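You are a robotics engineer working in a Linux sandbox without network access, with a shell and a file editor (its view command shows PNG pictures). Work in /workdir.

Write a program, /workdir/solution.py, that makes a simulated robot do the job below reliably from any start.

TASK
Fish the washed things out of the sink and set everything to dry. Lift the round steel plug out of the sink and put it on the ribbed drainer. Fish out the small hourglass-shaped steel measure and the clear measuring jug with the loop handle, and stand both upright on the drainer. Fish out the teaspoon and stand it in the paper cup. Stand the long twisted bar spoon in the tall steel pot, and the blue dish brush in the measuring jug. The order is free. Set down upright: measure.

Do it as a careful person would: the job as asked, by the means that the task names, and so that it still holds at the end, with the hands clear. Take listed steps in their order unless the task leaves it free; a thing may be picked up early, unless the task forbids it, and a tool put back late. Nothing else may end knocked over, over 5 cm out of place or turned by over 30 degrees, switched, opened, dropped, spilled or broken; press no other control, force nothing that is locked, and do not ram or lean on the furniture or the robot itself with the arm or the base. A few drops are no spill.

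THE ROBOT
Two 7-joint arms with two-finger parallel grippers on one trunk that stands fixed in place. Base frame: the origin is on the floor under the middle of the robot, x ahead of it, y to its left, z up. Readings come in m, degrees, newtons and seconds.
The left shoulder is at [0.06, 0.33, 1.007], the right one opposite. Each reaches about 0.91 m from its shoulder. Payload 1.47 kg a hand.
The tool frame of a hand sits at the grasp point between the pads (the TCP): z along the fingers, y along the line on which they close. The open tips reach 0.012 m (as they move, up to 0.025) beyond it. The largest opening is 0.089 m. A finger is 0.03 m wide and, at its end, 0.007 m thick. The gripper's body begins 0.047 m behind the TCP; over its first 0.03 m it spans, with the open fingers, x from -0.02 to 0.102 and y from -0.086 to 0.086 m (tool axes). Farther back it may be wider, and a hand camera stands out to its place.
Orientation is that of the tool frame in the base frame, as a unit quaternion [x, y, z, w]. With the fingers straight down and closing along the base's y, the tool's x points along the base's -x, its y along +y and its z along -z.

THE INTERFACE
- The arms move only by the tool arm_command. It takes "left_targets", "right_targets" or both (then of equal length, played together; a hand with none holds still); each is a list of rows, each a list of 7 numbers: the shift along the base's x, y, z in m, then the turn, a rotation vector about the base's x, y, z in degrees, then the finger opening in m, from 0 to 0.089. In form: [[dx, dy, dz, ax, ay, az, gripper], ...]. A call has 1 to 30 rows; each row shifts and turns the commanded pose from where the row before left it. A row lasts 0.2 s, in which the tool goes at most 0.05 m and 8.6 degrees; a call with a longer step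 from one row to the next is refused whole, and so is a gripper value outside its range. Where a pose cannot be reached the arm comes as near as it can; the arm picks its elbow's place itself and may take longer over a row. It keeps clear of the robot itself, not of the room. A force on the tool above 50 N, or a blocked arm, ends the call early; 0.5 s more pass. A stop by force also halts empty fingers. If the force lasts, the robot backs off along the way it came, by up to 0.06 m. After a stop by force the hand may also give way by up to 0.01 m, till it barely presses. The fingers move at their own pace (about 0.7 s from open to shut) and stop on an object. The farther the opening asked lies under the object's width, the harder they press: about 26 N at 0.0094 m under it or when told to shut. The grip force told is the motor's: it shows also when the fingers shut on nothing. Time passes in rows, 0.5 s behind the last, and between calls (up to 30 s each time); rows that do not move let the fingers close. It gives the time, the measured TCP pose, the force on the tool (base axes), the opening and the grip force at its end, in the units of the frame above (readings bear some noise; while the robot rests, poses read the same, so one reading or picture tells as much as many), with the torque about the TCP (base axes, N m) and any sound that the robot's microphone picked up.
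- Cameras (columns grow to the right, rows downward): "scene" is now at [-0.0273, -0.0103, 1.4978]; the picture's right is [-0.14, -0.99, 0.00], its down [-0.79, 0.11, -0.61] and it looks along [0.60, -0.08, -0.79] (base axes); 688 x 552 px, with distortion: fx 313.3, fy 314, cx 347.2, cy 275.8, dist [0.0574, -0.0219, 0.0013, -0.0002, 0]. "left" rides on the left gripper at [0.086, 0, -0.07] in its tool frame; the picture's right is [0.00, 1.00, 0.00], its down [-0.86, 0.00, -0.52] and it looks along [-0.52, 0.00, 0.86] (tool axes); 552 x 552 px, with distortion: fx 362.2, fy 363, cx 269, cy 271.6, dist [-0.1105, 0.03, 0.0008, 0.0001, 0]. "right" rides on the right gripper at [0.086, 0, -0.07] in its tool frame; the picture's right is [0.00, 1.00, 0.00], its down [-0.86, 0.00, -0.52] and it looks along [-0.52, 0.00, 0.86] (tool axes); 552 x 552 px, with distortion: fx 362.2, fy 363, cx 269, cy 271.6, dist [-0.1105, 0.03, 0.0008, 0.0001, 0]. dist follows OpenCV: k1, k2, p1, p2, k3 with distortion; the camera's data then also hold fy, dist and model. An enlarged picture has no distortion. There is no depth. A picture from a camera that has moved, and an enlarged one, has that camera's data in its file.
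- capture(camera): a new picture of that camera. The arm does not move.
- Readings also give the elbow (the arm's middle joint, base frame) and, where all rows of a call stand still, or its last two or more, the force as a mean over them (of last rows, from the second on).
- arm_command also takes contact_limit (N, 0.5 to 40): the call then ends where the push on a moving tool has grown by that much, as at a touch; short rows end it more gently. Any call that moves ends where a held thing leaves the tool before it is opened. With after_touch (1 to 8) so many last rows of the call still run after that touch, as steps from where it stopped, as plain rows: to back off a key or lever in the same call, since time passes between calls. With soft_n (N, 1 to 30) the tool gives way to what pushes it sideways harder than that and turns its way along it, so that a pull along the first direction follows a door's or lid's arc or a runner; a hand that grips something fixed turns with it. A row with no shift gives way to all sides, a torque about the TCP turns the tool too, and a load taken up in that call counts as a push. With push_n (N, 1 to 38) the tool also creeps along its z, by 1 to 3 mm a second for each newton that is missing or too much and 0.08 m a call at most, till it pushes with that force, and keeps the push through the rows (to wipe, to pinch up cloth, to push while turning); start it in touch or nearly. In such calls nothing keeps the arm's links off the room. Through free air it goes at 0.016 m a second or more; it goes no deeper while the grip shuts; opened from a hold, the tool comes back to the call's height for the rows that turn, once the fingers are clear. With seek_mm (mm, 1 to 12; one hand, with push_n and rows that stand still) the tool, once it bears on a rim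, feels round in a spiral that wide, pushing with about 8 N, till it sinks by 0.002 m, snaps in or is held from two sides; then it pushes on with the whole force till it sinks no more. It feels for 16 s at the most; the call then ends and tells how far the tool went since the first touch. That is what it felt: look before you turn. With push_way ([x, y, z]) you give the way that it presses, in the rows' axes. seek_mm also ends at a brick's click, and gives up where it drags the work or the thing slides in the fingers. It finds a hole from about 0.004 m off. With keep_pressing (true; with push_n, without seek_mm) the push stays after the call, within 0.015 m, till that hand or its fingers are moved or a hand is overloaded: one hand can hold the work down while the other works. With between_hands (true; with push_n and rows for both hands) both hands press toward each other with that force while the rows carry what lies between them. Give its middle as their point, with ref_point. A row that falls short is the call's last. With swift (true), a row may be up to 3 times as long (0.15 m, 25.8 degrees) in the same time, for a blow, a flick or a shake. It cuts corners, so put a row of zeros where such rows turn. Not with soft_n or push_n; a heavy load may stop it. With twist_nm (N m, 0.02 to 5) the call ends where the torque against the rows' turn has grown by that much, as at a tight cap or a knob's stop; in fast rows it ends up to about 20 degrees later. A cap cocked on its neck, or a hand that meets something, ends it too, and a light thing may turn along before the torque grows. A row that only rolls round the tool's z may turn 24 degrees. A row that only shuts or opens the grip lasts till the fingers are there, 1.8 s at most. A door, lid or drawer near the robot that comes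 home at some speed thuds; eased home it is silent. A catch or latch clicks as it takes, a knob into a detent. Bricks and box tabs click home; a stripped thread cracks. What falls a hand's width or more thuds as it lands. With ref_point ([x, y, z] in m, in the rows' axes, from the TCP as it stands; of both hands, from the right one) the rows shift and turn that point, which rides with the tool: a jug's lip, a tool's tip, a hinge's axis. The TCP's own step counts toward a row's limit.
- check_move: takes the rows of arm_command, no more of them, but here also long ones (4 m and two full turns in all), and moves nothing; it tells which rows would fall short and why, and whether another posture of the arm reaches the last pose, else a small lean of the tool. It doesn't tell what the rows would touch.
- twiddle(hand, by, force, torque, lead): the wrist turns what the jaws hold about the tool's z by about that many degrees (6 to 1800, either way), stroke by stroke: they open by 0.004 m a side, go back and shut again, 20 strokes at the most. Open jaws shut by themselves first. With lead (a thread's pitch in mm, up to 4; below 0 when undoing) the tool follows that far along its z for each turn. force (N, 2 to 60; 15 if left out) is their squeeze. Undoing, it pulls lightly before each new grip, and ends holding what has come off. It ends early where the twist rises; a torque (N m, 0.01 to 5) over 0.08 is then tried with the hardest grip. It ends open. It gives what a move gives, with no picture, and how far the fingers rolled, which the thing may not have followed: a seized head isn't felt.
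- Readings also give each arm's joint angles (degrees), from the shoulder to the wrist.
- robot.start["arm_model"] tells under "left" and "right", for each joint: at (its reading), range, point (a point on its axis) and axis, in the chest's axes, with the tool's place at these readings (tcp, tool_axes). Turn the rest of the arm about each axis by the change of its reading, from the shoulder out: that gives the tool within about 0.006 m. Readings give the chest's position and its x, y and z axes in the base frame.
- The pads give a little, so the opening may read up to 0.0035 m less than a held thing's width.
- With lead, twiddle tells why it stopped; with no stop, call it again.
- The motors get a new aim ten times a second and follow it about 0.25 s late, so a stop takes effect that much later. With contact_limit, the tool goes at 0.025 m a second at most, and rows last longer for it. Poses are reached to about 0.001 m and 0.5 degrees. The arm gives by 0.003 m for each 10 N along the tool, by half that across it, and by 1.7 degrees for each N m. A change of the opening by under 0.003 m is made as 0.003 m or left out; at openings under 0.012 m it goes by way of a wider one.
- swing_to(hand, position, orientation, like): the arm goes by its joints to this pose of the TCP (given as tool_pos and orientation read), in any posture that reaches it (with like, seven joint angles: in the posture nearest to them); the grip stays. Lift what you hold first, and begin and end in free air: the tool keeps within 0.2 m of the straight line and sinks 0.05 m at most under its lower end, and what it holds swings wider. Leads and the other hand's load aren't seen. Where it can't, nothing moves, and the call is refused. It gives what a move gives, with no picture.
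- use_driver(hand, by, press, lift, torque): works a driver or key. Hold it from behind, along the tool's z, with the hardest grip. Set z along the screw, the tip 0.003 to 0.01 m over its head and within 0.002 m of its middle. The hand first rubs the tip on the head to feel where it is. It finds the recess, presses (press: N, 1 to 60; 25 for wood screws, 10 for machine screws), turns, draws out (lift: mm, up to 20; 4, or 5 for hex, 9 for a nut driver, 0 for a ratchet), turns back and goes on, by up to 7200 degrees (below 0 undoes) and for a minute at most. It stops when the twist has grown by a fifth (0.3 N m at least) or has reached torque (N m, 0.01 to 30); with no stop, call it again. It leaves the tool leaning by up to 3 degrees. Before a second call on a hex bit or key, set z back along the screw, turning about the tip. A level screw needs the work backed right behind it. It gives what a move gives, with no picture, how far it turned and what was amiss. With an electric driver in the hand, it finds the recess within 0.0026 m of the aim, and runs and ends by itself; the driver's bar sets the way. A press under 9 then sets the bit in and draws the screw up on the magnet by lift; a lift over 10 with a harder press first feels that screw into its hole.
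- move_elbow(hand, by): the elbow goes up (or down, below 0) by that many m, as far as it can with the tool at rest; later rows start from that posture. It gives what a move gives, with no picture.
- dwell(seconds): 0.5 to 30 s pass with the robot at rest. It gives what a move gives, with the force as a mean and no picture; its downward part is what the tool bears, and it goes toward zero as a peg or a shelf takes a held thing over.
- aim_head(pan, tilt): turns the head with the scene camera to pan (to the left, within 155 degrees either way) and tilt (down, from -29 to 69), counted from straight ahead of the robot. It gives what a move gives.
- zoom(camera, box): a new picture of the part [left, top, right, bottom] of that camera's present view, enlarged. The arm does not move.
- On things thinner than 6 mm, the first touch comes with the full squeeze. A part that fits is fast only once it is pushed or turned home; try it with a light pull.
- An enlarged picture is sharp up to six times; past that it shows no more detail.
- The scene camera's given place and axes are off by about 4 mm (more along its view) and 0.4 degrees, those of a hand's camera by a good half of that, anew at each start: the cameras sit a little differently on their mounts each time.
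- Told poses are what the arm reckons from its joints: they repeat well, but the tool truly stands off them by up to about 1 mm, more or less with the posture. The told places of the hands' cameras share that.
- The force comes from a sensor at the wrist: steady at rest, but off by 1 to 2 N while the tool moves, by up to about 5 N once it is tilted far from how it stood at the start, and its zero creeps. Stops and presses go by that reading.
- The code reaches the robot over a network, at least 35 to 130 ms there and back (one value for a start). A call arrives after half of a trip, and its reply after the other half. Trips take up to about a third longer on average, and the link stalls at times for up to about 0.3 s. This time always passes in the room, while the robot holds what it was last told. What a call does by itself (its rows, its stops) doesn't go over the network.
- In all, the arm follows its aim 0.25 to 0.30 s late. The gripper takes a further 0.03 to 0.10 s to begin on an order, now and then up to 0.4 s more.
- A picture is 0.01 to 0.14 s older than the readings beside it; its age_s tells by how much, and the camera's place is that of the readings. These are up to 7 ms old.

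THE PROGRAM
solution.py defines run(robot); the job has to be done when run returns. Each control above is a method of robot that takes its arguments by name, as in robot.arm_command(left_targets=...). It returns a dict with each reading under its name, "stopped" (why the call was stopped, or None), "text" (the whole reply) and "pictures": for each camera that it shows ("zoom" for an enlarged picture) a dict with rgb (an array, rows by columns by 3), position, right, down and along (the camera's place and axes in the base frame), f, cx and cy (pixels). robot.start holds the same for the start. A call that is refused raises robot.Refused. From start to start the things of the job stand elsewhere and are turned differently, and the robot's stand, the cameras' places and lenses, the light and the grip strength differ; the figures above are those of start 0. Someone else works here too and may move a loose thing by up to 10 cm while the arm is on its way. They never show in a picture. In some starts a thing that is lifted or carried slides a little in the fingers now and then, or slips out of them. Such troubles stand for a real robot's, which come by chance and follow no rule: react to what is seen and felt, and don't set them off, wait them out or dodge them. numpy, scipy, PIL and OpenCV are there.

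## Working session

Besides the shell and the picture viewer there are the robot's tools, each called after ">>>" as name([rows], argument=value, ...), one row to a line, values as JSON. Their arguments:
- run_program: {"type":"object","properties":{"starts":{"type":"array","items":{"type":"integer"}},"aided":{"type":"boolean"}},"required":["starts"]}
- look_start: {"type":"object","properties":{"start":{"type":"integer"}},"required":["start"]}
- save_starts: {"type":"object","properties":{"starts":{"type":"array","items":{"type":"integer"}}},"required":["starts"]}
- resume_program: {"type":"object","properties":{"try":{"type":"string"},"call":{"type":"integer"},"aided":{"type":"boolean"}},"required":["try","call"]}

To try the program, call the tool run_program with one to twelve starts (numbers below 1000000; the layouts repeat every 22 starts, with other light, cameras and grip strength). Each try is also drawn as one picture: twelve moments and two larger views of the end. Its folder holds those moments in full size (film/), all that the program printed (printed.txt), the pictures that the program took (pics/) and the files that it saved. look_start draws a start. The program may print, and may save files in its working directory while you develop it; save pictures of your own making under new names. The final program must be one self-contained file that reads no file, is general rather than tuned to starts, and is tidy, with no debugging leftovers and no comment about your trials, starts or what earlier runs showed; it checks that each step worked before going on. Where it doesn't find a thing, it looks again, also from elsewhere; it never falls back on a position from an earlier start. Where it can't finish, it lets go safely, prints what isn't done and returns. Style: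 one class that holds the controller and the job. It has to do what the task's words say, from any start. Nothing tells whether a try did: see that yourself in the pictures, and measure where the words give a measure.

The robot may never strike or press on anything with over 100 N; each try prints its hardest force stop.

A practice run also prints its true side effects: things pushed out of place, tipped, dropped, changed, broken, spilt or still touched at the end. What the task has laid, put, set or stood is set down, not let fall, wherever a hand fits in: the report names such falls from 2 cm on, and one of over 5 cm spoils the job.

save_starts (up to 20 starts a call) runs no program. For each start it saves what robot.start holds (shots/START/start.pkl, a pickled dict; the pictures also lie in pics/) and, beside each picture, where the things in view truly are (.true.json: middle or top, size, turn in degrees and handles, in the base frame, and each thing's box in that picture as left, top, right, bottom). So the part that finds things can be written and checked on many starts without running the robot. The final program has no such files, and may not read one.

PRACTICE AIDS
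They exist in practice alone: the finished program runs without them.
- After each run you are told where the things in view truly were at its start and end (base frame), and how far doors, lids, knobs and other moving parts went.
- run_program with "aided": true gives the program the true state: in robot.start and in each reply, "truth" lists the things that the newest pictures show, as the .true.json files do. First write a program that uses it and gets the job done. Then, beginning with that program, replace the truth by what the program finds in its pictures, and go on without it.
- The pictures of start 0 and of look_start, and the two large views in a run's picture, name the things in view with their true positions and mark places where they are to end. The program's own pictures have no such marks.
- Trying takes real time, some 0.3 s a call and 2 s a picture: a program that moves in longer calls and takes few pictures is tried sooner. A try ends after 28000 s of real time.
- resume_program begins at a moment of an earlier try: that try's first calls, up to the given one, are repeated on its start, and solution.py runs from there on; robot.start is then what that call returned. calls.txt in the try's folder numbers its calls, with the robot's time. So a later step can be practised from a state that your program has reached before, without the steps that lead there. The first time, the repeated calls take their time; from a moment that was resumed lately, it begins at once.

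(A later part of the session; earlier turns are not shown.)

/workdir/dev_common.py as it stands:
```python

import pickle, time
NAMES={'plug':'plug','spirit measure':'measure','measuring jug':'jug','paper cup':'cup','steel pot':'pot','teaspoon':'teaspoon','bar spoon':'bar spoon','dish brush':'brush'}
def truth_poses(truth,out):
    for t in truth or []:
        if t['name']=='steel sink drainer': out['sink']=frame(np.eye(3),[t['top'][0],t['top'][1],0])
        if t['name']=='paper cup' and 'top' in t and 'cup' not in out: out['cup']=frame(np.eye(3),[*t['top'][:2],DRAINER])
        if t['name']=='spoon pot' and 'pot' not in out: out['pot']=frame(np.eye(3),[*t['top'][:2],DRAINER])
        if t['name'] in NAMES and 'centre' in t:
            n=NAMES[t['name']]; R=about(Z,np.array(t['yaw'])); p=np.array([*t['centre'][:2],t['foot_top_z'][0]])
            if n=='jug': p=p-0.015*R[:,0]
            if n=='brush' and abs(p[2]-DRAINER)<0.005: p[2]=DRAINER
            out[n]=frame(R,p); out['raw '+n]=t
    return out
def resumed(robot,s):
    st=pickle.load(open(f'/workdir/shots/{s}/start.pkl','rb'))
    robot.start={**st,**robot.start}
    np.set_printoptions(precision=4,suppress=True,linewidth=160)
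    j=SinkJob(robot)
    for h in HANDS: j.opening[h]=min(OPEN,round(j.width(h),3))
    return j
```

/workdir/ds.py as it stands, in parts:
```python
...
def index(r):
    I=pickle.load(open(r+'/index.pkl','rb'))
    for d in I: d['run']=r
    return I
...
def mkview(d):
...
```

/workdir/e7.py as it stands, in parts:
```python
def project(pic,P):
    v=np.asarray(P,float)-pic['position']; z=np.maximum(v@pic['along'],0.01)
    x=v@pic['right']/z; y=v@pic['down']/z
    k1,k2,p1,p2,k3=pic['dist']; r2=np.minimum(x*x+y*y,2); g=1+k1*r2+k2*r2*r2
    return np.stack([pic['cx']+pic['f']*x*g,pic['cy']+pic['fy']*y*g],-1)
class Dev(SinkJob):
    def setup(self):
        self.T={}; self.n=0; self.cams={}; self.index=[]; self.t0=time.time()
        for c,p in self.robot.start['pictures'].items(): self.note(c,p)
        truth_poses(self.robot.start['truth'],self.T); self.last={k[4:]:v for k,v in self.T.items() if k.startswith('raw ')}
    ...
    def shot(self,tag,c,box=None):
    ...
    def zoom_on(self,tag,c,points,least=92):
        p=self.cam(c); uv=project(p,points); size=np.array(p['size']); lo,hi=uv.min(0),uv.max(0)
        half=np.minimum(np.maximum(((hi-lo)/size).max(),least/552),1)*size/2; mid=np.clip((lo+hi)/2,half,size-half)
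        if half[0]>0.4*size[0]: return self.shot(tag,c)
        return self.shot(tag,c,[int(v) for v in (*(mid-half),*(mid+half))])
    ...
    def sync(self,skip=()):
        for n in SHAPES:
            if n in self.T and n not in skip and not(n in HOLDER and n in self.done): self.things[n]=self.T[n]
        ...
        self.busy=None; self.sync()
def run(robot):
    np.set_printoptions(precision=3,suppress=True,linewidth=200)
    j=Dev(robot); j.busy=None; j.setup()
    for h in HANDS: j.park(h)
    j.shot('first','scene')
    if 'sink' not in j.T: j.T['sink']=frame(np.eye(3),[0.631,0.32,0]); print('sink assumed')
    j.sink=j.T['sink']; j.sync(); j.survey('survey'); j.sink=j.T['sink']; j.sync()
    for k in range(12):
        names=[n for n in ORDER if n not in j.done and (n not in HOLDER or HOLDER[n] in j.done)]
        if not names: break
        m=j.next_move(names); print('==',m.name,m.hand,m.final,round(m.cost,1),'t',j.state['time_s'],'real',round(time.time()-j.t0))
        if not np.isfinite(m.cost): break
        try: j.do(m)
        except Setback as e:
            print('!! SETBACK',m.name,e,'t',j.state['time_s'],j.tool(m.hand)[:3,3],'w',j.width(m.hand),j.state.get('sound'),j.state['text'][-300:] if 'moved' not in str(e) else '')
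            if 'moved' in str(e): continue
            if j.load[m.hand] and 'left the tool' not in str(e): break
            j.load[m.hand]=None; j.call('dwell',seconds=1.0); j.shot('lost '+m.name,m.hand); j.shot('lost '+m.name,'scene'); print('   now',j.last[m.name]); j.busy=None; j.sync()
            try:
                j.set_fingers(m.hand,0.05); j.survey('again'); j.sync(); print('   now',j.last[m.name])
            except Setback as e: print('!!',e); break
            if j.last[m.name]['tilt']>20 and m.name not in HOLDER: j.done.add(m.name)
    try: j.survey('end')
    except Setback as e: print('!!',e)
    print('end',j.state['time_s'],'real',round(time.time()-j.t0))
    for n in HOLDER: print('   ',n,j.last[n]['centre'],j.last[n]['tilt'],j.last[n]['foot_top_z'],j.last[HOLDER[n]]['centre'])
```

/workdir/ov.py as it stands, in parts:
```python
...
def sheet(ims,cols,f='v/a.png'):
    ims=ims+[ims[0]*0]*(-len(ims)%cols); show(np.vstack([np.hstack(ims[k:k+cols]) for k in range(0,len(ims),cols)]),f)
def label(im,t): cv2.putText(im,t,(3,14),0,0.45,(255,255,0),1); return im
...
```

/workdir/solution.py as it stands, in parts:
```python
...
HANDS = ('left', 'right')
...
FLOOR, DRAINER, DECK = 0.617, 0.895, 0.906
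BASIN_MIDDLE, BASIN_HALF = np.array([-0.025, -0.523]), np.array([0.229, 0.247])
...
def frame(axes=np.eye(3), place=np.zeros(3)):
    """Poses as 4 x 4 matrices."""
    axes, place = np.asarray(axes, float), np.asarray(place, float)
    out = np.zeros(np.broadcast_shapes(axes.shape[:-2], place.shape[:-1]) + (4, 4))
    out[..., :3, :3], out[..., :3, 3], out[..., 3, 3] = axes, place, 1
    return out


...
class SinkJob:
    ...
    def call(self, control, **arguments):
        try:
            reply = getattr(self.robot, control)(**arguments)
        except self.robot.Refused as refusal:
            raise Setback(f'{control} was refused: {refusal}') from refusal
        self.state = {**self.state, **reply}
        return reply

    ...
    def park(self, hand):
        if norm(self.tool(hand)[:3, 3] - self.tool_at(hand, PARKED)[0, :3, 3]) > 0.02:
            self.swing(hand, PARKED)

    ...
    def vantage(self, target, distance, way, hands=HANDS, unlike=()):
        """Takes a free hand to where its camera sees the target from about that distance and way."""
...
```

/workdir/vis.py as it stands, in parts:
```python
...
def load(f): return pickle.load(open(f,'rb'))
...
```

```bash
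cd /workdir; cat ds.py cal.py ov.py off_plan.py mont.py; ls runs; ls runs/011_start3 | head -20; ls runs/011_start3 | wc -l; df -h . | tail -1
```

```text
import sys,json,pickle,time,glob,os
exec(''.join(open(f).read() for f in sorted(glob.glob('/workdir/src/[a-h]_*.py')))+open('/workdir/dev_common.py').read())
np.set_printoptions(precision=3,suppress=True,linewidth=170)
class Fake:
    class Refused(Exception): pass
    def __init__(s,st): s.start=st
def runs(): return sorted(os.path.dirname(f) for f in glob.glob('/workdir/runs/*/index.pkl'))
def index(r):
    I=pickle.load(open(r+'/index.pkl','rb'))
    for d in I: d['run']=r
    return I
def pic(d,und=True):
    p=dict(d['pic']); p['rgb']=cv2.imread(f"{d['run']}/d{d['n']:03d}.png")[...,::-1].copy()
    if und and p.get('dist') is not None:
        K=np.array([[p['f'],0,p['cx']],[0,p['fy'],p['cy']],[0,0,1]]); K2=K.copy(); K2[0,0]=K2[1,1]=p['f']*(0.97 if p['dist'][0]<0 else 1.03)
        m=cv2.initUndistortRectifyMap(K,np.array(p['dist']),None,K2,p['rgb'].shape[1::-1],cv2.CV_32FC1)
        p['rgb']=cv2.remap(p['rgb'],*m,cv2.INTER_CUBIC,borderMode=cv2.BORDER_REPLICATE); p['f']=K2[0,0]; del p['dist'],p['fy']
    return p
def show(im,f='v/a.png'): cv2.imwrite('/workdir/'+f,np.clip(im[...,::-1] if im.ndim==3 else im,0,255).astype(np.uint8))
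from types import SimpleNamespace
_J={}
def job(d):
    s=int(d['run'].split('start')[-1])
    if d['run'] not in _J: _J[d['run']]=SinkJob(Fake(pickle.load(open(f'/workdir/shots/{s if s<26 else s%22}/start.pkl','rb'))))
    j=_J[d['run']]; j.state={**j.state,**d['state']}; j.opening={h:max(0.0,min(OPEN,j.width(h))) for h in HANDS}; return j
def mkview(d):
    j=job(d); p=pic(d); pose=frame(np.transpose([p['right'],p['down'],p['along']]),p['position'])
    v=SimpleNamespace(rgb=p['rgb'],f=p['f'],centre=np.array([p['cx'],p['cy']]),told=pose,pose=pose,camera=d['cam'],fields={},d=d)
    seen=np.ones(p['rgb'].shape[:2],np.float32)
    for h in HANDS:
        P,r=j.robot_balls(h,j.joints(h)); P=P[0]
        z=(P-pose[:3,3])@pose[:3,2]; uv=project(v,P); dist=norm(P-pose[:3,3])
        for k in np.flatnonzero((z>0.03)&(dist>r+0.02)):
            cv2.circle(seen,tuple(np.round(uv[k]).astype(int).tolist()),int(v.f*(r[k]+0.003)*np.sqrt(dist[k]/z[k])/z[k]),0,-1)
    v.seen=seen; return v
from ds import *
PARTS={'ribs':np.vstack([strand([(0.182-0.0444*k,-0.2,0.897),(0.182-0.0444*k,0.2,0.897)],0,8) for k in range(10)]),
 'border':hoop((0,0,0.896),0.03,80,straight=(0.227,0.199)),
 'floor':hoop((-0.023,-0.523,0.62),0.035,80,straight=(0.19,0.208)),
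 'drain':hoop((0.004,-0.523,0.618),0.044,24),
 'top':hoop((-0.025,-0.523,0.9),0.045,80,straight=(0.195,0.212))}
CAMS=('scene','left','right')
def mount(v):
    if v.camera=='scene': return frame(np.eye(3),v.told[:3,3])
    return frame(v.told[:3,:3],v.told[:3,3])
def visible(v,E,sink):
    P=carry(sink,E[:,:3]); eye=v.told[:3,3]
    t=np.clip((DECK-P[:,2])/(eye[2]-P[:,2]),0,1); C=P+(eye-P)*t[:,None]
    ok=(P[:,2]>0.85)|(outside_box(((C-sink[:3,3])@sink[:3,:3])[:,:2]-BASIN_MIDDLE,BASIN_HALF,0.05)<0.005)
    uv=project(v,P); ok&=(uv>0).all(1)&(uv<v.rgb.shape[1::-1]).all(1)
    return E[ok]
SIG=np.array([0.0025]*3+[0.004]*3)
def calibrate(views,sink,E,fix=False,prior=0.5):
    Es=[visible(v,E,sink) for v in views]; x0=np.zeros(21)
    def unpack(x):
        s=np.zeros((len(x),6)); s[:,[0,1,5]]=x[:,:3]*(0.003,0.003,0.004)*(0 if fix else 1)
        return sink@nudge(s),{c:nudge(x[:,3+6*k:9+6*k]*SIG*(1.7 if c=='scene' else 1)) for k,c in enumerate(CAMS)}
    for play in (0.005,0.0025,0.001):
        def score(dx):
            x=x0+dx; S,C=unpack(x); tot=-prior*(x[:,3:]**2).sum(1)
            for v,e in zip(views,Es):
                if len(e)>3:
                    v.pose=v.told; tot=tot+edge_support(v,e,v.told@np.linalg.inv(v.told@C[v.camera])@S,play)[0].sum(1)
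            return tot
        x0=x0+climb(score,21,0.1,60)
    S,C=unpack(x0[None]); return S[0],{c:C[c][0] for c in C},x0
def survey_views(I,kind):
    return [mkview(d) for d in I if d['tag'].startswith('survey') and (('tile' not in d['tag']) if kind=='full' else (d['zoom']))]
if __name__=='__main__':
    E=np.vstack(list(PARTS.values()))
    for r in runs():
        I=index(r); T=I[-1]['T']['sink']
        for kind in ('full','tile'):
            V=survey_views(I,kind); t=time.time(); S,C,x=calibrate(V,T,E)
            print(r[-12:],kind,np.round((S-T)[:2,3]*1000,1),'%.2f'%np.degrees(S[1,0]),np.round(x[3:],1),'%.1fs'%(time.time()-t),''.join(v.camera[0] for v in V if kind=='full'))
from cal import *
_C={}
def cams(r):
    f=r+'/cal.pkl'
    if r not in _C:
        if not os.path.exists(f):
            I=index(r); pickle.dump(calibrate(survey_views(I,'tile'),I[-1]['T']['sink'],np.vstack(list(PARTS.values())),fix=True)[1],open(f,'wb'))
        _C[r]=pickle.load(open(f,'rb'))
    return _C[r]
def cview(d):
    v=mkview(d); v.pose=v.told@cams(d['run'])[v.camera]; return v
def pts(v,E,P):
    p=carry(P,E[:,:3]); t=E[:,3:6]@P[:3,:3].T; p=p+unit(np.cross(t,p-v.pose[:3,3]))*E[:,6:7]
    return project(v,p-0.001*t),project(v,p+0.001*t)
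def overlay(v,items,size=440,crop=True):
    A=[pts(v,np.vstack(E) if isinstance(E,list) else E,P) for E,P in items]; a=np.vstack([x[0] for x in A]); b=np.vstack([x[1] for x in A])
    lo,hi=a.min(0),a.max(0); m=(lo+hi)/2; h=(hi-lo).max()/2*1.15+4
    if not crop: m=np.array(v.rgb.shape[1::-1])/2; h=m.max()
    s=size/2/h; im=cv2.warpAffine(v.rgb,np.array([[s,0,size/2-s*m[0]],[0,s,size/2-s*m[1]]]),(size,size),flags=cv2.INTER_CUBIC)
    for x,y in zip((a-m)*s+size/2,(b-m)*s+size/2):
        if np.abs(x).max()<5000: cv2.line(im,tuple((x*16).astype(int).tolist()),tuple((y*16).astype(int).tolist()),(0,255,0),1,cv2.LINE_AA,4)
    return im
def sheet(ims,cols,f='v/a.png'):
    ims=ims+[ims[0]*0]*(-len(ims)%cols); show(np.vstack([np.hstack(ims[k:k+cols]) for k in range(0,len(ims),cols)]),f)
def label(im,t): cv2.putText(im,t,(3,14),0,0.45,(255,255,0),1); return im
if __name__=='__main__':
    I=index(runs()[0]); J=index('/workdir/runs/011_start7'); ims=[]
    for n in ('jug','measure','plug','teaspoon','brush','bar spoon'):
        for K in (I,J):
            d=[d for d in K if d['tag']==f'pre {n} zoom'][0]; ims.append(overlay(cview(d),[(EDGES[n],d['T'][n])],380))
    sheet(ims,4)
import sys,json,pickle,time,glob
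exec(''.join(open(f).read() for f in sorted(glob.glob('src/[a-h]_*.py')))+open('dev_common.py').read())
np.set_printoptions(precision=3,suppress=True,linewidth=160)
class Fake:
    class Refused(Exception): pass
    def __init__(s,st): s.start=st
def truth(s):
    T={}
    for k in (s,s+22):
        for c in ('scene','left','right'):
            try: truth_poses(json.load(open(f'shots/{k}/pics/000_{c}.true.json'))['things'],T)
            except FileNotFoundError: pass
    if 'sink' not in T: T['sink']=frame(np.eye(3),{8:(0.631,0.32,0),14:(0.631,0.32,0)}[s])
    return T
if __name__=='__main__':
  for s in map(int,sys.argv[1:]):
    j=SinkJob(Fake(pickle.load(open(f'shots/{s}/start.pkl','rb')))); T=truth(s)
    j.sink=T['sink']; j.things={n:T[n] for n in SHAPES if n in T}
    for h in HANDS: j.state[h+'_joint angles']=np.degrees(PARKED)
    out=[]
    for k in range(10):
        names=[n for n in ORDER if n not in j.done and (n not in HOLDER or HOLDER[n] in j.done)]
        if not names: break
        t=time.time(); m=j.next_move(names); n=m.name
        if not np.isfinite(m.cost): out.append(f'FAIL {names}'); break
        ps=j.puts(n,m.hand,m.grip,m.places)
        if not ps: out.append(f'{n} NOPUT'); continue
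        p=ps[0]; W=j.things[n]@m.grip; tilt=np.degrees(np.arccos(np.clip(-W[2,2],-1,1))); tilt2=np.degrees(np.arccos(np.clip(-(p[3]@m.grip)[2,2],-1,1)))
        out.append(f"{n[:4]}:{m.hand[0]}{'' if m.final else '*B' if p[3][2,3]<0.8 else '*D'} {m.cost:.1f}/{p[0]:.1f} t{tilt:.0f}>{tilt2:.0f} {time.time()-t:.0f}s")
        j.things[n]=p[3]
        if m.final: j.done.add(n)
        else: j.laid_aside[n]+=1
    print(s,' | '.join(out),flush=True)
import sys,cv2,numpy as np
def mont(files,out,cols,scale=1.0,labels=None):
    ims=[cv2.imread(f) if isinstance(f,str) else f for f in files]
    ims=[cv2.resize(i,None,fx=scale,fy=scale,interpolation=cv2.INTER_AREA if scale<1 else cv2.INTER_CUBIC) for i in ims]
    h=max(i.shape[0] for i in ims); w=max(i.shape[1] for i in ims)
    rows=(len(ims)+cols-1)//cols
    M=np.zeros((rows*h,cols*w,3),np.uint8)
    for k,i in enumerate(ims):
        if i.ndim==2: i=cv2.cvtColor(i,cv2.COLOR_GRAY2BGR)
        i=i.copy()
        l=labels[k] if labels else (files[k][-28:] if isinstance(files[k],str) else str(k))
        cv2.putText(i,str(l),(3,14),cv2.FONT_HERSHEY_SIMPLEX,0.45,(0,255,255),1,cv2.LINE_AA)
        M[k//cols*h:k//cols*h+i.shape[0],k%cols*w:k%cols*w+i.shape[1]]=i
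    cv2.imwrite(out,M)
if __name__=='__main__':
    mont(sys.argv[4:],sys.argv[1],int(sys.argv[2]),float(sys.argv[3]))
003_start2
004_start2
005_start2
006_start1
007_start2
008_start2
009_start2
010_start2
011_start11
011_start13
011_start18
011_start3
011_start7
011_start8
012_start3
013_start18
calls.txt
d000.png
d001.png
d002.png
d003.png
d004.png
d005.png
d006.png
d007.png
d008.png
d009.png
d010.png
d011.png
d012.png
d013.png
d014.png
d015.png
d016.png
d017.png
d018.png
82
/dev/vda        252G  2.2G   80G   3% /
```

```bash
cd /workdir; cat > t6.py <<'E'
from ov import *
I=index('/workdir/runs/011_start7')
for d in I[:30]: print(d['n'],d['tag'],d['cam'],d['zoom'],round(d['pic']['f']))
ims=[]
for d in I:
    if d['tag'].startswith('survey') and 'tile' not in d['tag']:
        v=mkview(d); ims.append(label(cv2.resize(v.rgb,(552,552)) if d['cam']=='scene' else v.rgb.copy(),d['tag']))
sheet(ims[:4]+ims[5:],3)
E
OMP_NUM_THREADS=1 python t6.py
```

```text
0 first scene False 275
1 survey basin 0 right False 362
2 survey basin 0 tile right True 951
3 survey basin 0 tile right True 702
4 survey basin 0 tile right True 972
5 survey basin 0 tile right True 758
6 survey basin 1 right False 362
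7 survey basin 1 tile right True 755
8 survey basin 1 tile right True 861
9 survey basin 1 tile right True 661
10 survey basin 1 tile right True 831
11 survey drainer 0 left False 362
12 survey drainer 0 tile left True 568
13 survey drainer 0 tile left True 769
14 survey drainer 0 tile left True 667
15 survey drainer 0 tile left True 796
16 survey drainer 1 left False 362
17 survey drainer 1 tile left True 945
18 survey drainer 1 tile left True 829
19 survey drainer 1 tile left True 1079
20 survey drainer 1 tile left True 873
21 survey head scene False 275
22 survey head basin scene True 968
23 survey head drainer scene True 773
24 pre measure left False 362
25 pre measure zoom left True 999
26 pre measure head scene True 1652
27 close measure left False 362
28 lifted measure left False 362
29 above measure own left False 362
```

View /workdir/v/a.png

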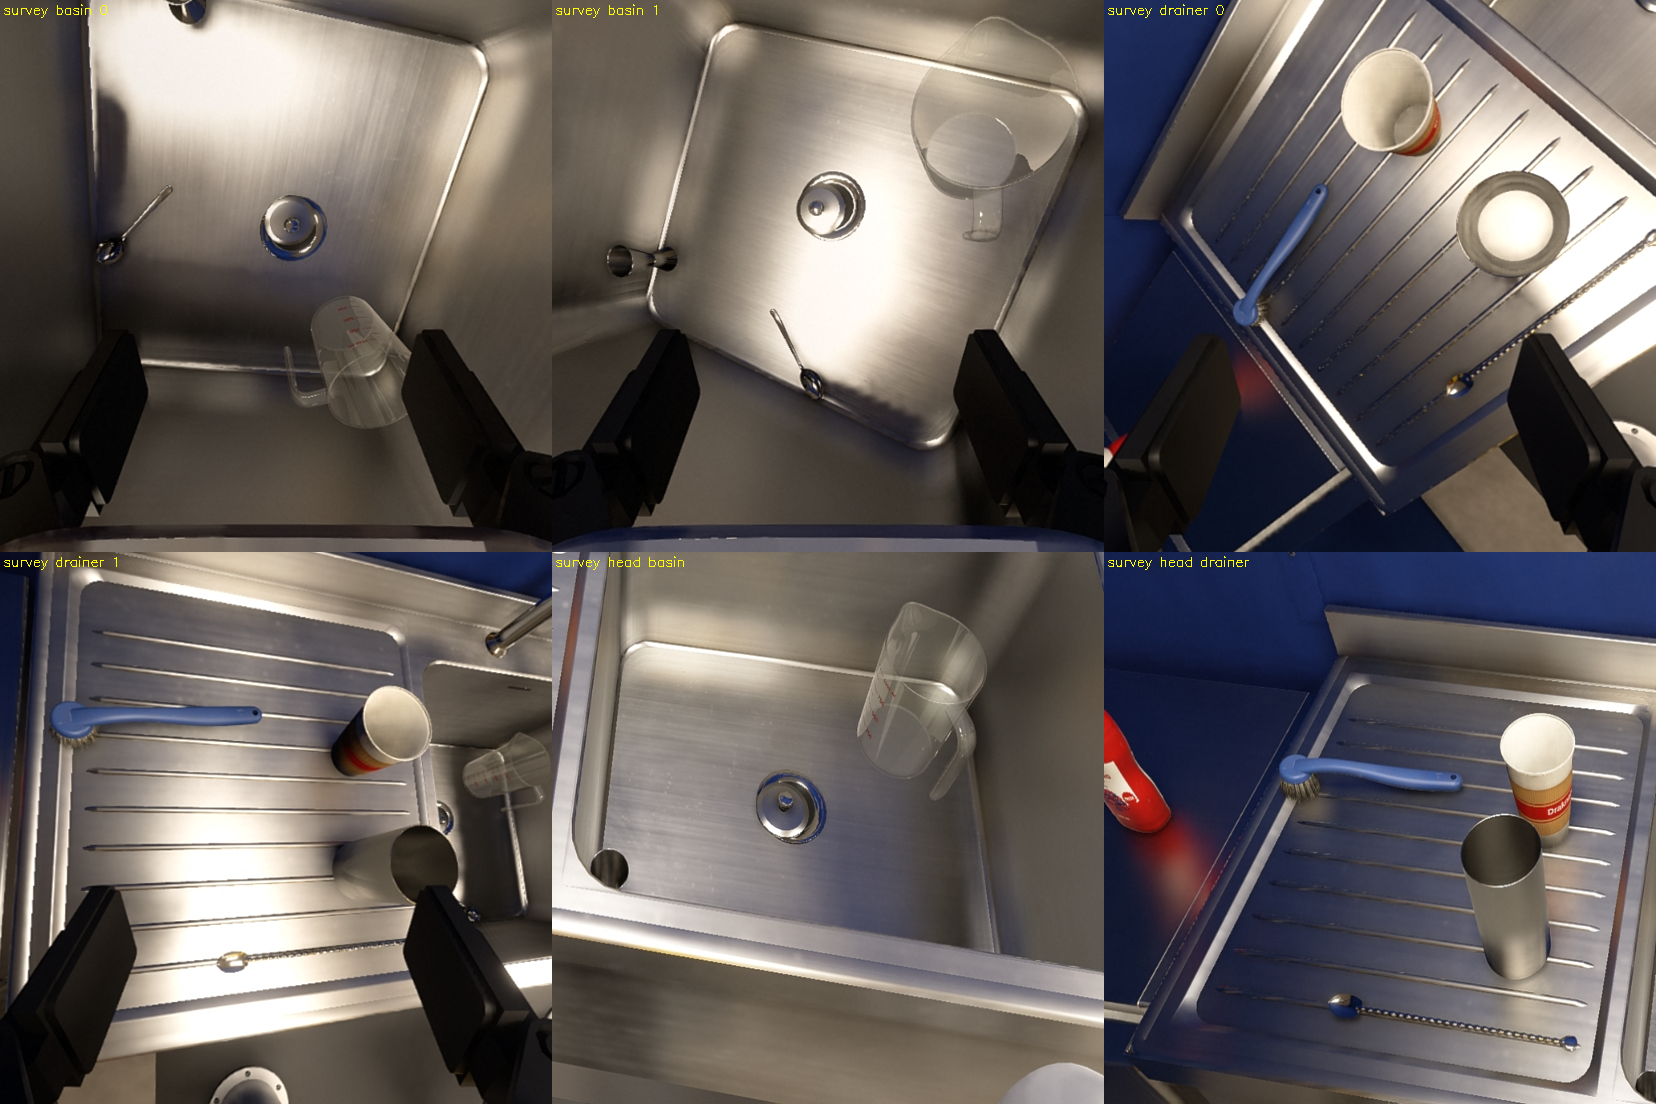

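```bash
cd /workdir
python - <<'E'
s=open('e7.py').read()
s=s.replace('def project(pic,P)','def dproject(pic,P)').replace('uv=project(p,points)','uv=dproject(p,points)')
open('e7.py','w').write(s)
t=s[:s.index('def run(robot)')]+'''
def run(robot):
    np.set_printoptions(precision=3,suppress=True,linewidth=200)
    j=Dev(robot); j.busy=None; j.setup()
    for h in HANDS: j.park(h)
    j.call('aim_head',pan=-5,tilt=50)
    j.shot('first','scene',[0,0,688,552])
    if 'sink' not in j.T: j.T['sink']=frame(np.eye(3),[0.631,0.32,0]); print('sink assumed')
    j.sink=j.T['sink']; j.sync(); j.things={}
    D=j.sink[:3,3]
    for region,mid in (('basin',D+[*BASIN_MIDDLE,FLOOR]),('drainer',D+[0,0,DRAINER])):
        j.zoom_on(f'survey head {region}','scene',np.array([mid+[a,b,c] for a in(-0.24,0.24) for b in (-0.24,0.24) for c in (0,0.13)]))
    j.things={}
    for region,mid,ways,dist in (('basin',D+[*BASIN_MIDDLE,FLOOR],[(0.1,0.3,1),(0.1,-0.3,1),(-0.3,0,1)],0.5),('drainer',D+[0,0,DRAINER],[(-0.2,-0.35,1),(-0.2,0.35,1)],0.5)):
        for k,way in enumerate(ways):
            h=j.vantage(mid,dist,way)
            if not h: print('no vantage',region,k); continue
            j.shot(f'survey {region} {k}',h,[0,0,552,552])
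    print('end',j.state['time_s'],'real',round(time.time()-j.t0))
'''
open('e10.py','w').write(t)
E
cat src/[a-j]_*.py dev_common.py e10.py > solution.py; python -c "import ast;ast.parse(open('solution.py').read())"; grep -n "head pan" -r shots/*/ -l | head -2; python - <<'E'
import pickle
for s in range(0,26):
    st=pickle.load(open(f'/workdir/shots/{s}/start.pkl','rb')); print(s,st['head pan, tilt'],round(st['pictures']['scene']['f']),end=' | ')
E
```

```text
shots/0/start.pkl
shots/1/start.pkl
0 [-7.8, 52.6] 313 | 1 [7.9, 50.2] 316 | 2 [8.9, 54.8] 325 | 3 [22.2, 44.1] 280 | 4 [2.4, 50.4] 339 | 5 [4.5, 46.5] 271 | 6 [15.2, 55.1] 269 | 7 [8.1, 56.3] 275 | 8 [7.0, 55.6] 328 | 9 [-14.4, 53.3] 341 | 10 [4.6, 47.0] 276 | 11 [11.4, 47.0] 270 | 12 [7.4, 44.5] 293 | 13 [-1.4, 57.6] 276 | 14 [10.0, 43.2] 276 | 15 [-2.8, 43.6] 274 | 16 [7.1, 47.6] 274 | 17 [8.8, 48.8] 303 | 18 [1.6, 49.6] 311 | 19 [6.3, 51.6] 294 | 20 [-0.1, 47.7] 349 | 21 [-3.6, 44.1] 277 | 22 [4.3, 50.9] 297 | 23 [7.6, 46.9] 281 | 24 [7.3, 54.6] 323 | 25 [13.5, 47.6] 315 | 
```

>>> run_program(starts=[0,1,4,5,6,9,10,12,14,15,16,17], aided=true)

```text
start 0: the program ran to its end; ended at 26 s after 20 calls; force stops 0; side effects: none; picture: runs/014_start0/film.png
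truly, at the start (base frame, m): plug middle [0.636, -0.403, 0.63], turned 90.0 degrees; steel sink drainer top [0.631, 0.12, 0.895], turned -90.0 degrees; spirit measure middle [0.704, -0.3, 0.661], turned 36.0 degrees; bar spoon middle [0.381, 0.057, 0.899], turned 85.0 degrees; teaspoon middle [0.523, -0.261, 0.624], turned 9.0 degrees; paper cup top [0.599, -0.03, 0.9], turned 91.0 degrees; measuring jug middle [0.583, -0.544, 0.689], turned 86.0 degrees; dish brush middle [0.681, 0.306, 0.915], turned 169.0 degrees; jug top [0.582, -0.559, 0.621], turned 86.0 degrees; steel pot middle [0.489, -0.03, 0.96], turned 105.0 degrees; paper cup middle [0.599, -0.03, 0.951], turned 91.0 degrees
truly, at the end (base frame, m): plug middle [0.636, -0.403, 0.63], turned 90.0 degrees; steel sink drainer top [0.631, 0.12, 0.895], turned -90.0 degrees; spirit measure middle [0.704, -0.3, 0.661], turned 36.0 degrees; bar spoon middle [0.381, 0.057, 0.899], turned 85.0 degrees; teaspoon middle [0.523, -0.261, 0.624], turned 9.0 degrees; measuring jug middle [0.583, -0.544, 0.689], turned 86.0 degrees; dish brush middle [0.681, 0.306, 0.915], turned 169.0 degrees; jug top [0.582, -0.559, 0.621], turned 86.0 degrees; steel pot middle [0.489, -0.03, 0.96], turned 105.0 degrees; paper cup middle [0.599, -0.03, 0.951], turned 91.0 degrees
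truly, parts that move: steel sink hot tap head turns from 0 (shut) to 85 (open) degrees: 0 at the start, 0 to 0 on the way, 0 at the end; spray bottle trigger turns from 0 (shut) to 20 (open) degrees: -0 at the start, -0 to -0 on the way, -0 at the end
end 25.9 real 56

start 1: the program ran to its end; ended at 24 s after 18 calls; force stops 0; side effects: none; picture: runs/014_start1/film.png
truly, at the start (base frame, m): plug middle [0.586, -0.253, 0.63], turned 90.0 degrees; steel sink drainer top [0.581, 0.27, 0.895], turned -90.0 degrees; spirit measure middle [0.642, -0.171, 0.661], turned -58.0 degrees; bar spoon middle [0.381, 0.225, 0.899], turned 114.0 degrees; spoon pot top [0.574, 0.124, 0.899], turned 180.0 degrees; teaspoon middle [0.74, -0.211, 0.624], turned -100.0 degrees; paper cup top [0.541, 0.274, 0.9], turned 22.0 degrees; measuring jug middle [0.433, -0.301, 0.689], turned -146.0 degrees; dish brush middle [0.673, 0.22, 0.915], turned 95.0 degrees; jug top [0.445, -0.293, 0.621], turned -146.0 degrees; paper cup middle [0.541, 0.274, 0.951], turned 22.0 degrees; steel pot middle [0.574, 0.124, 0.96], turned 180.0 degrees
truly, at the end (base frame, m): plug middle [0.586, -0.253, 0.63], turned 90.0 degrees; steel sink drainer top [0.581, 0.27, 0.895], turned -90.0 degrees; spirit measure middle [0.642, -0.171, 0.661], turned -58.0 degrees; bar spoon middle [0.381, 0.225, 0.899], turned 114.0 degrees; teaspoon middle [0.74, -0.211, 0.624], turned -100.0 degrees; paper cup top [0.541, 0.274, 0.9], turned 22.0 degrees; measuring jug middle [0.433, -0.301, 0.689], turned -146.0 degrees; dish brush middle [0.673, 0.22, 0.915], turned 95.0 degrees; jug top [0.445, -0.293, 0.621], turned -146.0 degrees; paper cup middle [0.541, 0.274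, 0.951], turned 22.0 degrees; steel pot middle [0.574, 0.124, 0.96], turned 180.0 degrees
truly, parts that move: steel sink cold tap head turns from 0 (shut) to 85 (open) degrees: 0 at the start, 0 to 0 on the way, 0 at the end; spray bottle trigger turns from 0 (shut) to 20 (open) degrees: -0 at the start, -0 to -0 on the way, -0 at the end; steel sink hot tap head turns from 0 (shut) to 85 (open) degrees: 0 at the start, 0 to 0 on the way, 0 at the end
end 24.1 real 52

start 4: the program ran to its end; ended at 23 s after 18 calls; force stops 0; side effects: none; picture: runs/014_start4/film.png
truly, at the start (base frame, m): plug middle [0.574, -0.241, 0.63], turned -92.0 degrees; steel sink drainer top [0.581, 0.27, 0.895], turned -90.0 degrees; spirit measure middle [0.751, -0.138, 0.661], turned -88.0 degrees; bar spoon middle [0.497, 0.235, 0.899], turned 158.0 degrees; spoon pot top [0.647, 0.109, 0.899], turned 86.0 degrees; teaspoon middle [0.667, -0.208, 0.624], turned -82.0 degrees; paper cup top [0.367, 0.432, 0.9], turned 90.0 degrees; measuring jug middle [0.496, -0.426, 0.689], turned -9.0 degrees; dish brush middle [0.547, 0.433, 0.915], turned -29.0 degrees; jug top [0.481, -0.424, 0.621], turned -9.0 degrees; paper cup middle [0.367, 0.432, 0.951], turned 90.0 degrees; steel pot middle [0.647, 0.109, 0.96], turned 86.0 degrees
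truly, at the end (base frame, m): plug middle [0.574, -0.241, 0.63], turned -92.0 degrees; steel sink drainer top [0.581, 0.27, 0.895], turned -90.0 degrees; spirit measure middle [0.751, -0.138, 0.661], turned -88.0 degrees; bar spoon middle [0.497, 0.235, 0.899], turned 158.0 degrees; spoon pot top [0.647, 0.109, 0.899], turned 86.0 degrees; teaspoon middle [0.667, -0.208, 0.624], turned -82.0 degrees; paper cup top [0.367, 0.432, 0.9], turned 90.0 degrees; measuring jug middle [0.496, -0.426, 0.689], turned -9.0 degrees; dish brush middle [0.547, 0.433, 0.915], turned -29.0 degrees; jug top [0.481, -0.424, 0.621], turned -9.0 degrees; paper cup middle [0.367, 0.432, 0.951], turned 90.0 degrees
truly, parts that move: spray bottle trigger turns from 0 (shut) to 20 (open) degrees: -0 at the start, -0 to -0 on the way, -0 at the end; steel sink hot tap head turns from 0 (shut) to 85 (open) degrees: 0 at the start, 0 to 0 on the way, 0 at the end
end 22.6 real 48

start 5: the program ran to its end; ended at 26 s after 18 calls; force stops 0; side effects: none; picture: runs/014_start5/film.png
truly, at the start (base frame, m): plug middle [0.617, -0.257, 0.63], turned 19.0 degrees; steel sink drainer top [0.631, 0.27, 0.895], turned -90.0 degrees; spirit measure middle [0.717, -0.139, 0.661], turned -149.0 degrees; bar spoon middle [0.41, 0.2, 0.899], turned 90.0 degrees; spoon pot top [0.723, 0.106, 0.899], turned 119.0 degrees; teaspoon middle [0.619, -0.094, 0.624], turned -109.0 degrees; paper cup top [0.538, 0.264, 0.9], turned -119.0 degrees; measuring jug middle [0.764, -0.28, 0.689], turned 95.0 degrees; dish brush middle [0.77, 0.372, 0.915], turned -29.0 degrees; jug top [0.765, -0.295, 0.621], turned 95.0 degrees; paper cup middle [0.538, 0.264, 0.951],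 turned -119.0 degrees
truly, at the end (base frame, m): plug middle [0.617, -0.257, 0.63], turned 19.0 degrees; steel sink drainer top [0.631, 0.27, 0.895], turned -90.0 degrees; spirit measure middle [0.717, -0.139, 0.661], turned -149.0 degrees; bar spoon middle [0.41, 0.2, 0.899], turned 90.0 degrees; spoon pot top [0.723, 0.106, 0.899], turned 119.0 degrees; teaspoon middle [0.619, -0.094, 0.624], turned -109.0 degrees; paper cup top [0.538, 0.264, 0.9], turned -119.0 degrees; measuring jug middle [0.764, -0.28, 0.689], turned 95.0 degrees; dish brush middle [0.77, 0.372, 0.915], turned -29.0 degrees; jug top [0.765, -0.295, 0.621], turned 95.0 degrees; paper cup middle [0.538, 0.264, 0.951], turned -119.0 degrees
truly, parts that move: steel sink hot tap head turns from 0 (shut) to 85 (open) degrees: 0 at the start, 0 to 0 on the way, 0 at the end; spray bottle trigger turns from 0 (shut) to 20 (open) degrees: -0 at the start, -0 to -0 on the way, -0 at the end
end 26.1 real 53

start 6: the program ran to its end; ended at 31 s after 22 calls; force stops 0; side effects: none; picture: runs/014_start6/film.png
truly, at the start (base frame, m): plug middle [0.486, -0.153, 0.63], turned 90.0 degrees; steel sink drainer top [0.481, 0.37, 0.895], turned -90.0 degrees; spirit measure middle [0.521, 0.053, 0.661], turned -129.0 degrees; bar spoon middle [0.26, 0.3, 0.899], turned 90.0 degrees; spoon pot top [0.526, 0.313, 0.899], turned -101.0 degrees; teaspoon middle [0.492, -0.084, 0.624], turned -176.0 degrees; paper cup top [0.351, 0.46, 0.9], turned -140.0 degrees; measuring jug middle [0.37, -0.306, 0.689], turned -18.0 degrees; dish brush middle [0.576, 0.496, 0.915], turned -36.0 degrees; jug top [0.356, -0.302, 0.621], turned -18.0 degrees; paper cup middle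 [0.351, 0.46, 0.951], turned -140.0 degrees; steel pot middle [0.526, 0.313, 0.96], turned -101.0 degrees; steel sink hot tap head middle [0.746, -0.063, 1.073], turned to 0.0 degrees (shut 0.0, open 85.0); steel sink cold tap head middle [0.746, -0.243, 1.073], turned to 0.0 degrees (shut 0.0, open 85.0)
truly, at the end (base frame, m): plug middle [0.486, -0.153, 0.63], turned 90.0 degrees; steel sink drainer top [0.481, 0.37, 0.895], turned -90.0 degrees; spirit measure middle [0.521, 0.053, 0.661], turned -129.0 degrees; bar spoon middle [0.26, 0.3, 0.899], turned 90.0 degrees; teaspoon middle [0.492, -0.084, 0.624], turned -176.0 degrees; paper cup top [0.351, 0.46, 0.9], turned -140.0 degrees; measuring jug middle [0.37, -0.306, 0.689], turned -18.0 degrees; dish brush middle [0.576, 0.496, 0.915], turned -36.0 degrees; jug top [0.356, -0.302, 0.621], turned -18.0 degrees; paper cup middle [0.351, 0.46, 0.951], turned -140.0 degrees; steel pot middle [0.526, 0.313, 0.96], turned -101.0 degrees
truly, parts that move: steel sink hot tap head turns from 0 (shut) to 85 (open) degrees: 0 at the start, 0 to 0 on the way, 0 at the end; steel sink cold tap head turns from 0 (shut) to 85 (open) degrees: 0 at the start, 0 to 0 on the way, 0 at the end
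end 30.6 real 58

start 9: the program ran to its end; ended at 26 s after 19 calls; force stops 0; side effects: none; picture: runs/014_start9/film.png
truly, at the start (base frame, m): plug middle [0.498, -0.456, 0.63], turned -11.0 degrees; steel sink drainer top [0.481, 0.07, 0.895], turned -90.0 degrees; spirit measure middle [0.656, -0.398, 0.661], turned -139.0 degrees; bar spoon middle [0.315, -0.075, 0.9], turned -46.0 degrees; teaspoon middle [0.327, -0.27, 0.624], turned 171.0 degrees; measuring jug middle [0.423, -0.633, 0.689], turned -160.0 degrees; dish brush middle [0.393, 0.178, 0.915], turned 88.0 degrees; jug top [0.437, -0.628, 0.621], turned -160.0 degrees; paper cup middle [0.524, 0.031, 0.951], turned -153.0 degrees; steel pot middle [0.5, -0.121, 0.96], turned -162.0 degrees
truly, at the end (base frame, m): plug middle [0.498, -0.456, 0.63], turned -11.0 degrees; steel sink drainer top [0.481, 0.07, 0.895], turned -90.0 degrees; spirit measure middle [0.656, -0.398, 0.661], turned -139.0 degrees; bar spoon middle [0.315, -0.075, 0.9], turned -46.0 degrees; spoon pot top [0.5, -0.121, 0.899], turned -162.0 degrees; teaspoon middle [0.327, -0.27, 0.624], turned 171.0 degrees; measuring jug middle [0.423, -0.633, 0.689], turned -160.0 degrees; dish brush middle [0.393, 0.178, 0.915], turned 88.0 degrees; jug top [0.437, -0.628, 0.621], turned -160.0 degrees; paper cup middle [0.524, 0.031, 0.951], turned -153.0 degrees
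truly, parts that move: steel sink hot tap head turns from 0 (shut) to 85 (open) degrees: 0 at the start, 0 to 0 on the way, 0 at the end; steel sink cold tap head turns from 0 (shut) to 85 (open) degrees: 0 at the start, 0 to 0 on the way, 0 at the end; spray bottle trigger turns from 0 (shut) to 20 (open) degrees: -0 at the start, -0 to -0 on the way, -0 at the end
end 26.0 real 57

start 10: the program ran to its end; ended at 23 s after 18 calls; force stops 0; side effects: none; picture: runs/014_start10/film.png
truly, at the start (base frame, m): plug middle [0.657, -0.19, 0.63], turned 126.0 degrees; steel sink drainer top [0.631, 0.32, 0.895], turned -90.0 degrees; spirit measure middle [0.775, -0.024, 0.661], turned 0.0 degrees; bar spoon middle [0.478, 0.172, 0.9], turned 148.0 degrees; spoon pot top [0.683, 0.215, 0.899], turned 166.0 degrees; teaspoon middle [0.508, -0.062, 0.624], turned -45.0 degrees; paper cup top [0.528, 0.521, 0.9], turned 165.0 degrees; measuring jug middle [0.486, -0.268, 0.689], turned 96.0 degrees; dish brush middle [0.736, 0.467, 0.915], turned -5.0 degrees; jug top [0.488, -0.283, 0.621], turned 96.0 degrees; steel pot middle [0.683, 0.215, 0.96], turned 166.0 degrees; paper cup middle [0.528, 0.521, 0.951], turned 165.0 degrees
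truly, at the end (base frame, m): plug middle [0.657, -0.19, 0.63], turned 126.0 degrees; steel sink drainer top [0.631, 0.32, 0.895], turned -90.0 degrees; spirit measure middle [0.775, -0.024, 0.661], turned 0.0 degrees; bar spoon middle [0.478, 0.172, 0.9], turned 148.0 degrees; spoon pot top [0.683, 0.215, 0.899], turned 166.0 degrees; teaspoon middle [0.508, -0.062, 0.624], turned -45.0 degrees; paper cup top [0.528, 0.521, 0.9], turned 165.0 degrees; measuring jug middle [0.486, -0.268, 0.689], turned 96.0 degrees; dish brush middle [0.736, 0.467, 0.915], turned -5.0 degrees; jug top [0.488, -0.283, 0.621], turned 96.0 degrees; paper cup middle [0.528, 0.521, 0.951], turned 165.0 degrees; steel pot middle [0.683, 0.215, 0.96], turned 166.0 degrees
truly, parts that move: steel sink cold tap head turns from 0 (shut) to 85 (open) degrees: 0 at the start, 0 to 0 on the way, 0 at the end; spray bottle trigger turns from 0 (shut) to 20 (open) degrees: -0 at the start, -0 to -0 on the way, -0 at the end; steel sink hot tap head turns from 0 (shut) to 85 (open) degrees: 0 at the start, 0 to 0 on the way, 0 at the end
end 22.8 real 49

start 12: the program ran to its end; ended at 26 s after 20 calls; force stops 0; side effects: none; picture: runs/014_start12/film.png
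truly, at the start (base frame, m): plug middle [0.586, -0.203, 0.63], turned 90.0 degrees; steel sink drainer top [0.581, 0.32, 0.895], turned -90.0 degrees; spirit measure middle [0.674, -0.131, 0.661], turned -120.0 degrees; bar spoon middle [0.456, 0.294, 0.899], turned 3.0 degrees; spoon pot top [0.694, 0.252, 0.899], turned 32.0 degrees; teaspoon middle [0.46, -0.305, 0.624], turned -95.0 degrees; paper cup top [0.56, 0.175, 0.9], turned 21.0 degrees; measuring jug middle [0.61, -0.354, 0.689], turned 116.0 degrees; dish brush middle [0.427, 0.445, 0.915], turned 133.0 degrees; jug top [0.616, -0.367, 0.621], turned 116.0 degrees; paper cup middle [0.56, 0.175, 0.951], turned 21.0 degrees; steel pot middle [0.694, 0.252, 0.96], turned 32.0 degrees
truly, at the end (base frame, m): plug middle [0.586, -0.203, 0.63], turned 90.0 degrees; steel sink drainer top [0.581, 0.32, 0.895], turned -90.0 degrees; spirit measure middle [0.674, -0.131, 0.661], turned -120.0 degrees; bar spoon middle [0.456, 0.294, 0.899], turned 3.0 degrees; spoon pot top [0.694, 0.252, 0.899], turned 32.0 degrees; teaspoon middle [0.46, -0.305, 0.624], turned -95.0 degrees; paper cup top [0.56, 0.175, 0.9], turned 21.0 degrees; measuring jug middle [0.61, -0.354, 0.689], turned 116.0 degrees; dish brush middle [0.427, 0.445, 0.915], turned 133.0 degrees; jug top [0.616, -0.367, 0.621], turned 116.0 degrees; paper cup middle [0.56, 0.175, 0.951], turned 21.0 degrees; steel pot middle [0.694, 0.252, 0.96], turned 32.0 degrees
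truly, parts that move: steel sink hot tap head turns from 0 (shut) to 85 (open) degrees: 0 at the start, 0 to 0 on the way, 0 at the end
end 26.1 real 54

start 14: the program ran to its end; ended at 25 s after 19 calls; force stops 0; side effects: none; picture: runs/014_start14/film.png
truly, at the start (base frame, m): plug middle [0.636, -0.203, 0.63], turned 90.0 degrees; spirit measure middle [0.722, -0.12, 0.661], turned 84.0 degrees; bar spoon middle [0.41, 0.25, 0.899], turned 90.0 degrees; teaspoon middle [0.697, -0.023, 0.624], turned -169.0 degrees; paper cup top [0.497, 0.328, 0.9], turned -145.0 degrees; measuring jug middle [0.536, -0.335, 0.689], turned 13.0 degrees; dish brush middle [0.7, 0.278, 0.915], turned 9.0 degrees; jug top [0.522, -0.338, 0.621], turned 13.0 degrees; paper cup middle [0.497, 0.328, 0.951], turned -145.0 degrees; steel pot middle [0.62, 0.12, 0.96], turned -62.0 degrees
truly, at the end (base frame, m): plug middle [0.636, -0.203, 0.63], turned 90.0 degrees; steel sink drainer top [0.631, 0.32, 0.895], turned -90.0 degrees; spirit measure middle [0.722, -0.12, 0.661], turned 84.0 degrees; bar spoon middle [0.41, 0.25, 0.899], turned 90.0 degrees; teaspoon middle [0.697, -0.023, 0.624], turned -169.0 degrees; paper cup top [0.497, 0.328, 0.9], turned -145.0 degrees; measuring jug middle [0.536, -0.335, 0.689], turned 13.0 degrees; dish brush middle [0.7, 0.278, 0.915], turned 9.0 degrees; jug top [0.522, -0.338, 0.621], turned 13.0 degrees; paper cup middle [0.497, 0.328, 0.951], turned -145.0 degrees
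truly, parts that move: steel sink hot tap head turns from 0 (shut) to 85 (open) degrees: 0 at the start, 0 to 0 on the way, 0 at the end
end 25.0 real 56

start 15: the program ran to its end; ended at 24 s after 19 calls; force stops 0; side effects: none; picture: runs/014_start15/film.png
truly, at the start (base frame, m): plug middle [0.627, -0.301, 0.63], turned -134.0 degrees; steel sink drainer top [0.631, 0.22, 0.895], turned -90.0 degrees; spirit measure middle [0.723, -0.33, 0.661], turned 70.0 degrees; bar spoon middle [0.414, 0.204, 0.899], turned -92.0 degrees; spoon pot top [0.627, 0.228, 0.899], turned -50.0 degrees; teaspoon middle [0.472, -0.214, 0.624], turned -137.0 degrees; paper cup top [0.501, 0.231, 0.9], turned -95.0 degrees; measuring jug middle [0.7, -0.452, 0.689], turned 177.0 degrees; dish brush middle [0.689, 0.413, 0.915], turned -4.0 degrees; jug top [0.714, -0.453, 0.621], turned 177.0 degrees; paper cup middle [0.501, 0.231, 0.951], turned -95.0 degrees; steel pot middle [0.627, 0.228, 0.96], turned -50.0 degrees
truly, at the end (base frame, m): plug middle [0.627, -0.301, 0.63], turned -134.0 degrees; spirit measure middle [0.723, -0.33, 0.661], turned 70.0 degrees; bar spoon middle [0.414, 0.204, 0.899], turned -92.0 degrees; spoon pot top [0.627, 0.228, 0.899], turned -50.0 degrees; teaspoon middle [0.472, -0.214, 0.624], turned -137.0 degrees; paper cup top [0.501, 0.231, 0.9], turned -95.0 degrees; measuring jug middle [0.7, -0.452, 0.689], turned 177.0 degrees; dish brush middle [0.689, 0.413, 0.915], turned -4.0 degrees; jug top [0.714, -0.453, 0.621], turned 177.0 degrees; paper cup middle [0.501, 0.231, 0.951], turned -95.0 degrees; steel pot middle [0.627, 0.228, 0.96], turned -50.0 degrees
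truly, parts that move: steel sink hot tap head turns from 0 (shut) to 85 (open) degrees: 0 at the start, 0 to 0 on the way, 0 at the end
end 24.1 real 52

start 16: the program ran to its end; ended at 26 s after 19 calls; force stops 0; side effects: none; picture: runs/014_start16/film.png
truly, at the start (base frame, m): plug middle [0.619, -0.283, 0.63], turned -105.0 degrees; steel sink drainer top [0.631, 0.22, 0.895], turned -90.0 degrees; spirit measure middle [0.617, -0.122, 0.661], turned 46.0 degrees; bar spoon middle [0.381, 0.195, 0.899], turned -88.0 degrees; spoon pot top [0.492, 0.135, 0.899], turned -152.0 degrees; teaspoon middle [0.499, -0.326, 0.624], turned -44.0 degrees; paper cup top [0.724, 0.167, 0.9], turned -10.0 degrees; measuring jug middle [0.755, -0.373, 0.689], turned 95.0 degrees; dish brush middle [0.591, 0.388, 0.915], turned 50.0 degrees; jug top [0.756, -0.388, 0.621], turned 95.0 degrees; steel pot middle [0.492, 0.135, 0.96], turned -152.0 degrees; paper cup middle [0.724, 0.167, 0.951], turned -10.0 degrees
truly, at the end (base frame, m): plug middle [0.619, -0.283, 0.63], turned -105.0 degrees; steel sink drainer top [0.631, 0.22, 0.895], turned -90.0 degrees; spirit measure middle [0.617, -0.122, 0.661], turned 46.0 degrees; bar spoon middle [0.381, 0.195, 0.899], turned -88.0 degrees; teaspoon middle [0.499, -0.326, 0.624], turned -44.0 degrees; paper cup top [0.724, 0.167, 0.9], turned -10.0 degrees; measuring jug middle [0.755, -0.373, 0.689], turned 95.0 degrees; dish brush middle [0.591, 0.388, 0.915], turned 50.0 degrees; jug top [0.756, -0.388, 0.621], turned 95.0 degrees; steel pot middle [0.492, 0.135, 0.96], turned -152.0 degrees; paper cup middle [0.724, 0.167, 0.951], turned -10.0 degrees
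truly, parts that move: steel sink hot tap head turns from 0 (shut) to 85 (open) degrees: 0 at the start, 0 to 0 on the way, 0 at the end; spray bottle trigger turns from 0 (shut) to 20 (open) degrees: -0 at the start, -0 to -0 on the way, -0 at the end
end 26.3 real 54

start 17: the program ran to its end; ended at 28 s after 21 calls; force stops 0; side effects: none; picture: runs/014_start17/film.png
truly, at the start (base frame, m): plug middle [0.529, -0.295, 0.63], turned -106.0 degrees; steel sink drainer top [0.531, 0.22, 0.895], turned -90.0 degrees; spirit measure middle [0.684, -0.163, 0.661], turned -58.0 degrees; bar spoon middle [0.302, 0.118, 0.899], turned 80.0 degrees; spoon pot top [0.582, 0.017, 0.899], turned 28.0 degrees; teaspoon middle [0.311, -0.368, 0.624], turned 78.0 degrees; measuring jug middle [0.677, -0.33, 0.689], turned -91.0 degrees; dish brush middle [0.63, 0.279, 0.915], turned -151.0 degrees; jug top [0.677, -0.315, 0.621], turned -91.0 degrees; paper cup middle [0.428, 0.026, 0.951], turned 80.0 degrees; steel pot middle [0.582, 0.017, 0.96], turned 28.0 degrees; steel sink hot tap head middle [0.796, -0.213, 1.073], turned to 0.0 degrees (shut 0.0, open 85.0)
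truly, at the end (base frame, m): plug middle [0.529, -0.295, 0.63], turned -106.0 degrees; steel sink drainer top [0.531, 0.22, 0.895], turned -90.0 degrees; spirit measure middle [0.684, -0.163, 0.661], turned -58.0 degrees; bar spoon middle [0.302, 0.118, 0.899], turned 80.0 degrees; spoon pot top [0.582, 0.017, 0.899], turned 28.0 degrees; teaspoon middle [0.311, -0.368, 0.624], turned 78.0 degrees; measuring jug middle [0.677, -0.33, 0.689], turned -91.0 degrees; dish brush middle [0.63, 0.279, 0.915], turned -151.0 degrees; jug top [0.677, -0.315, 0.621], turned -91.0 degrees
truly, parts that move: steel sink hot tap head turns from 0 (shut) to 85 (open) degrees: 0 at the start, 0 to 0 on the way, 0 at the end; steel sink cold tap head turns from 0 (shut) to 85 (open) degrees: 0 at the start, 0 to 0 on the way, 0 at the end
end 27.9 real 56
```

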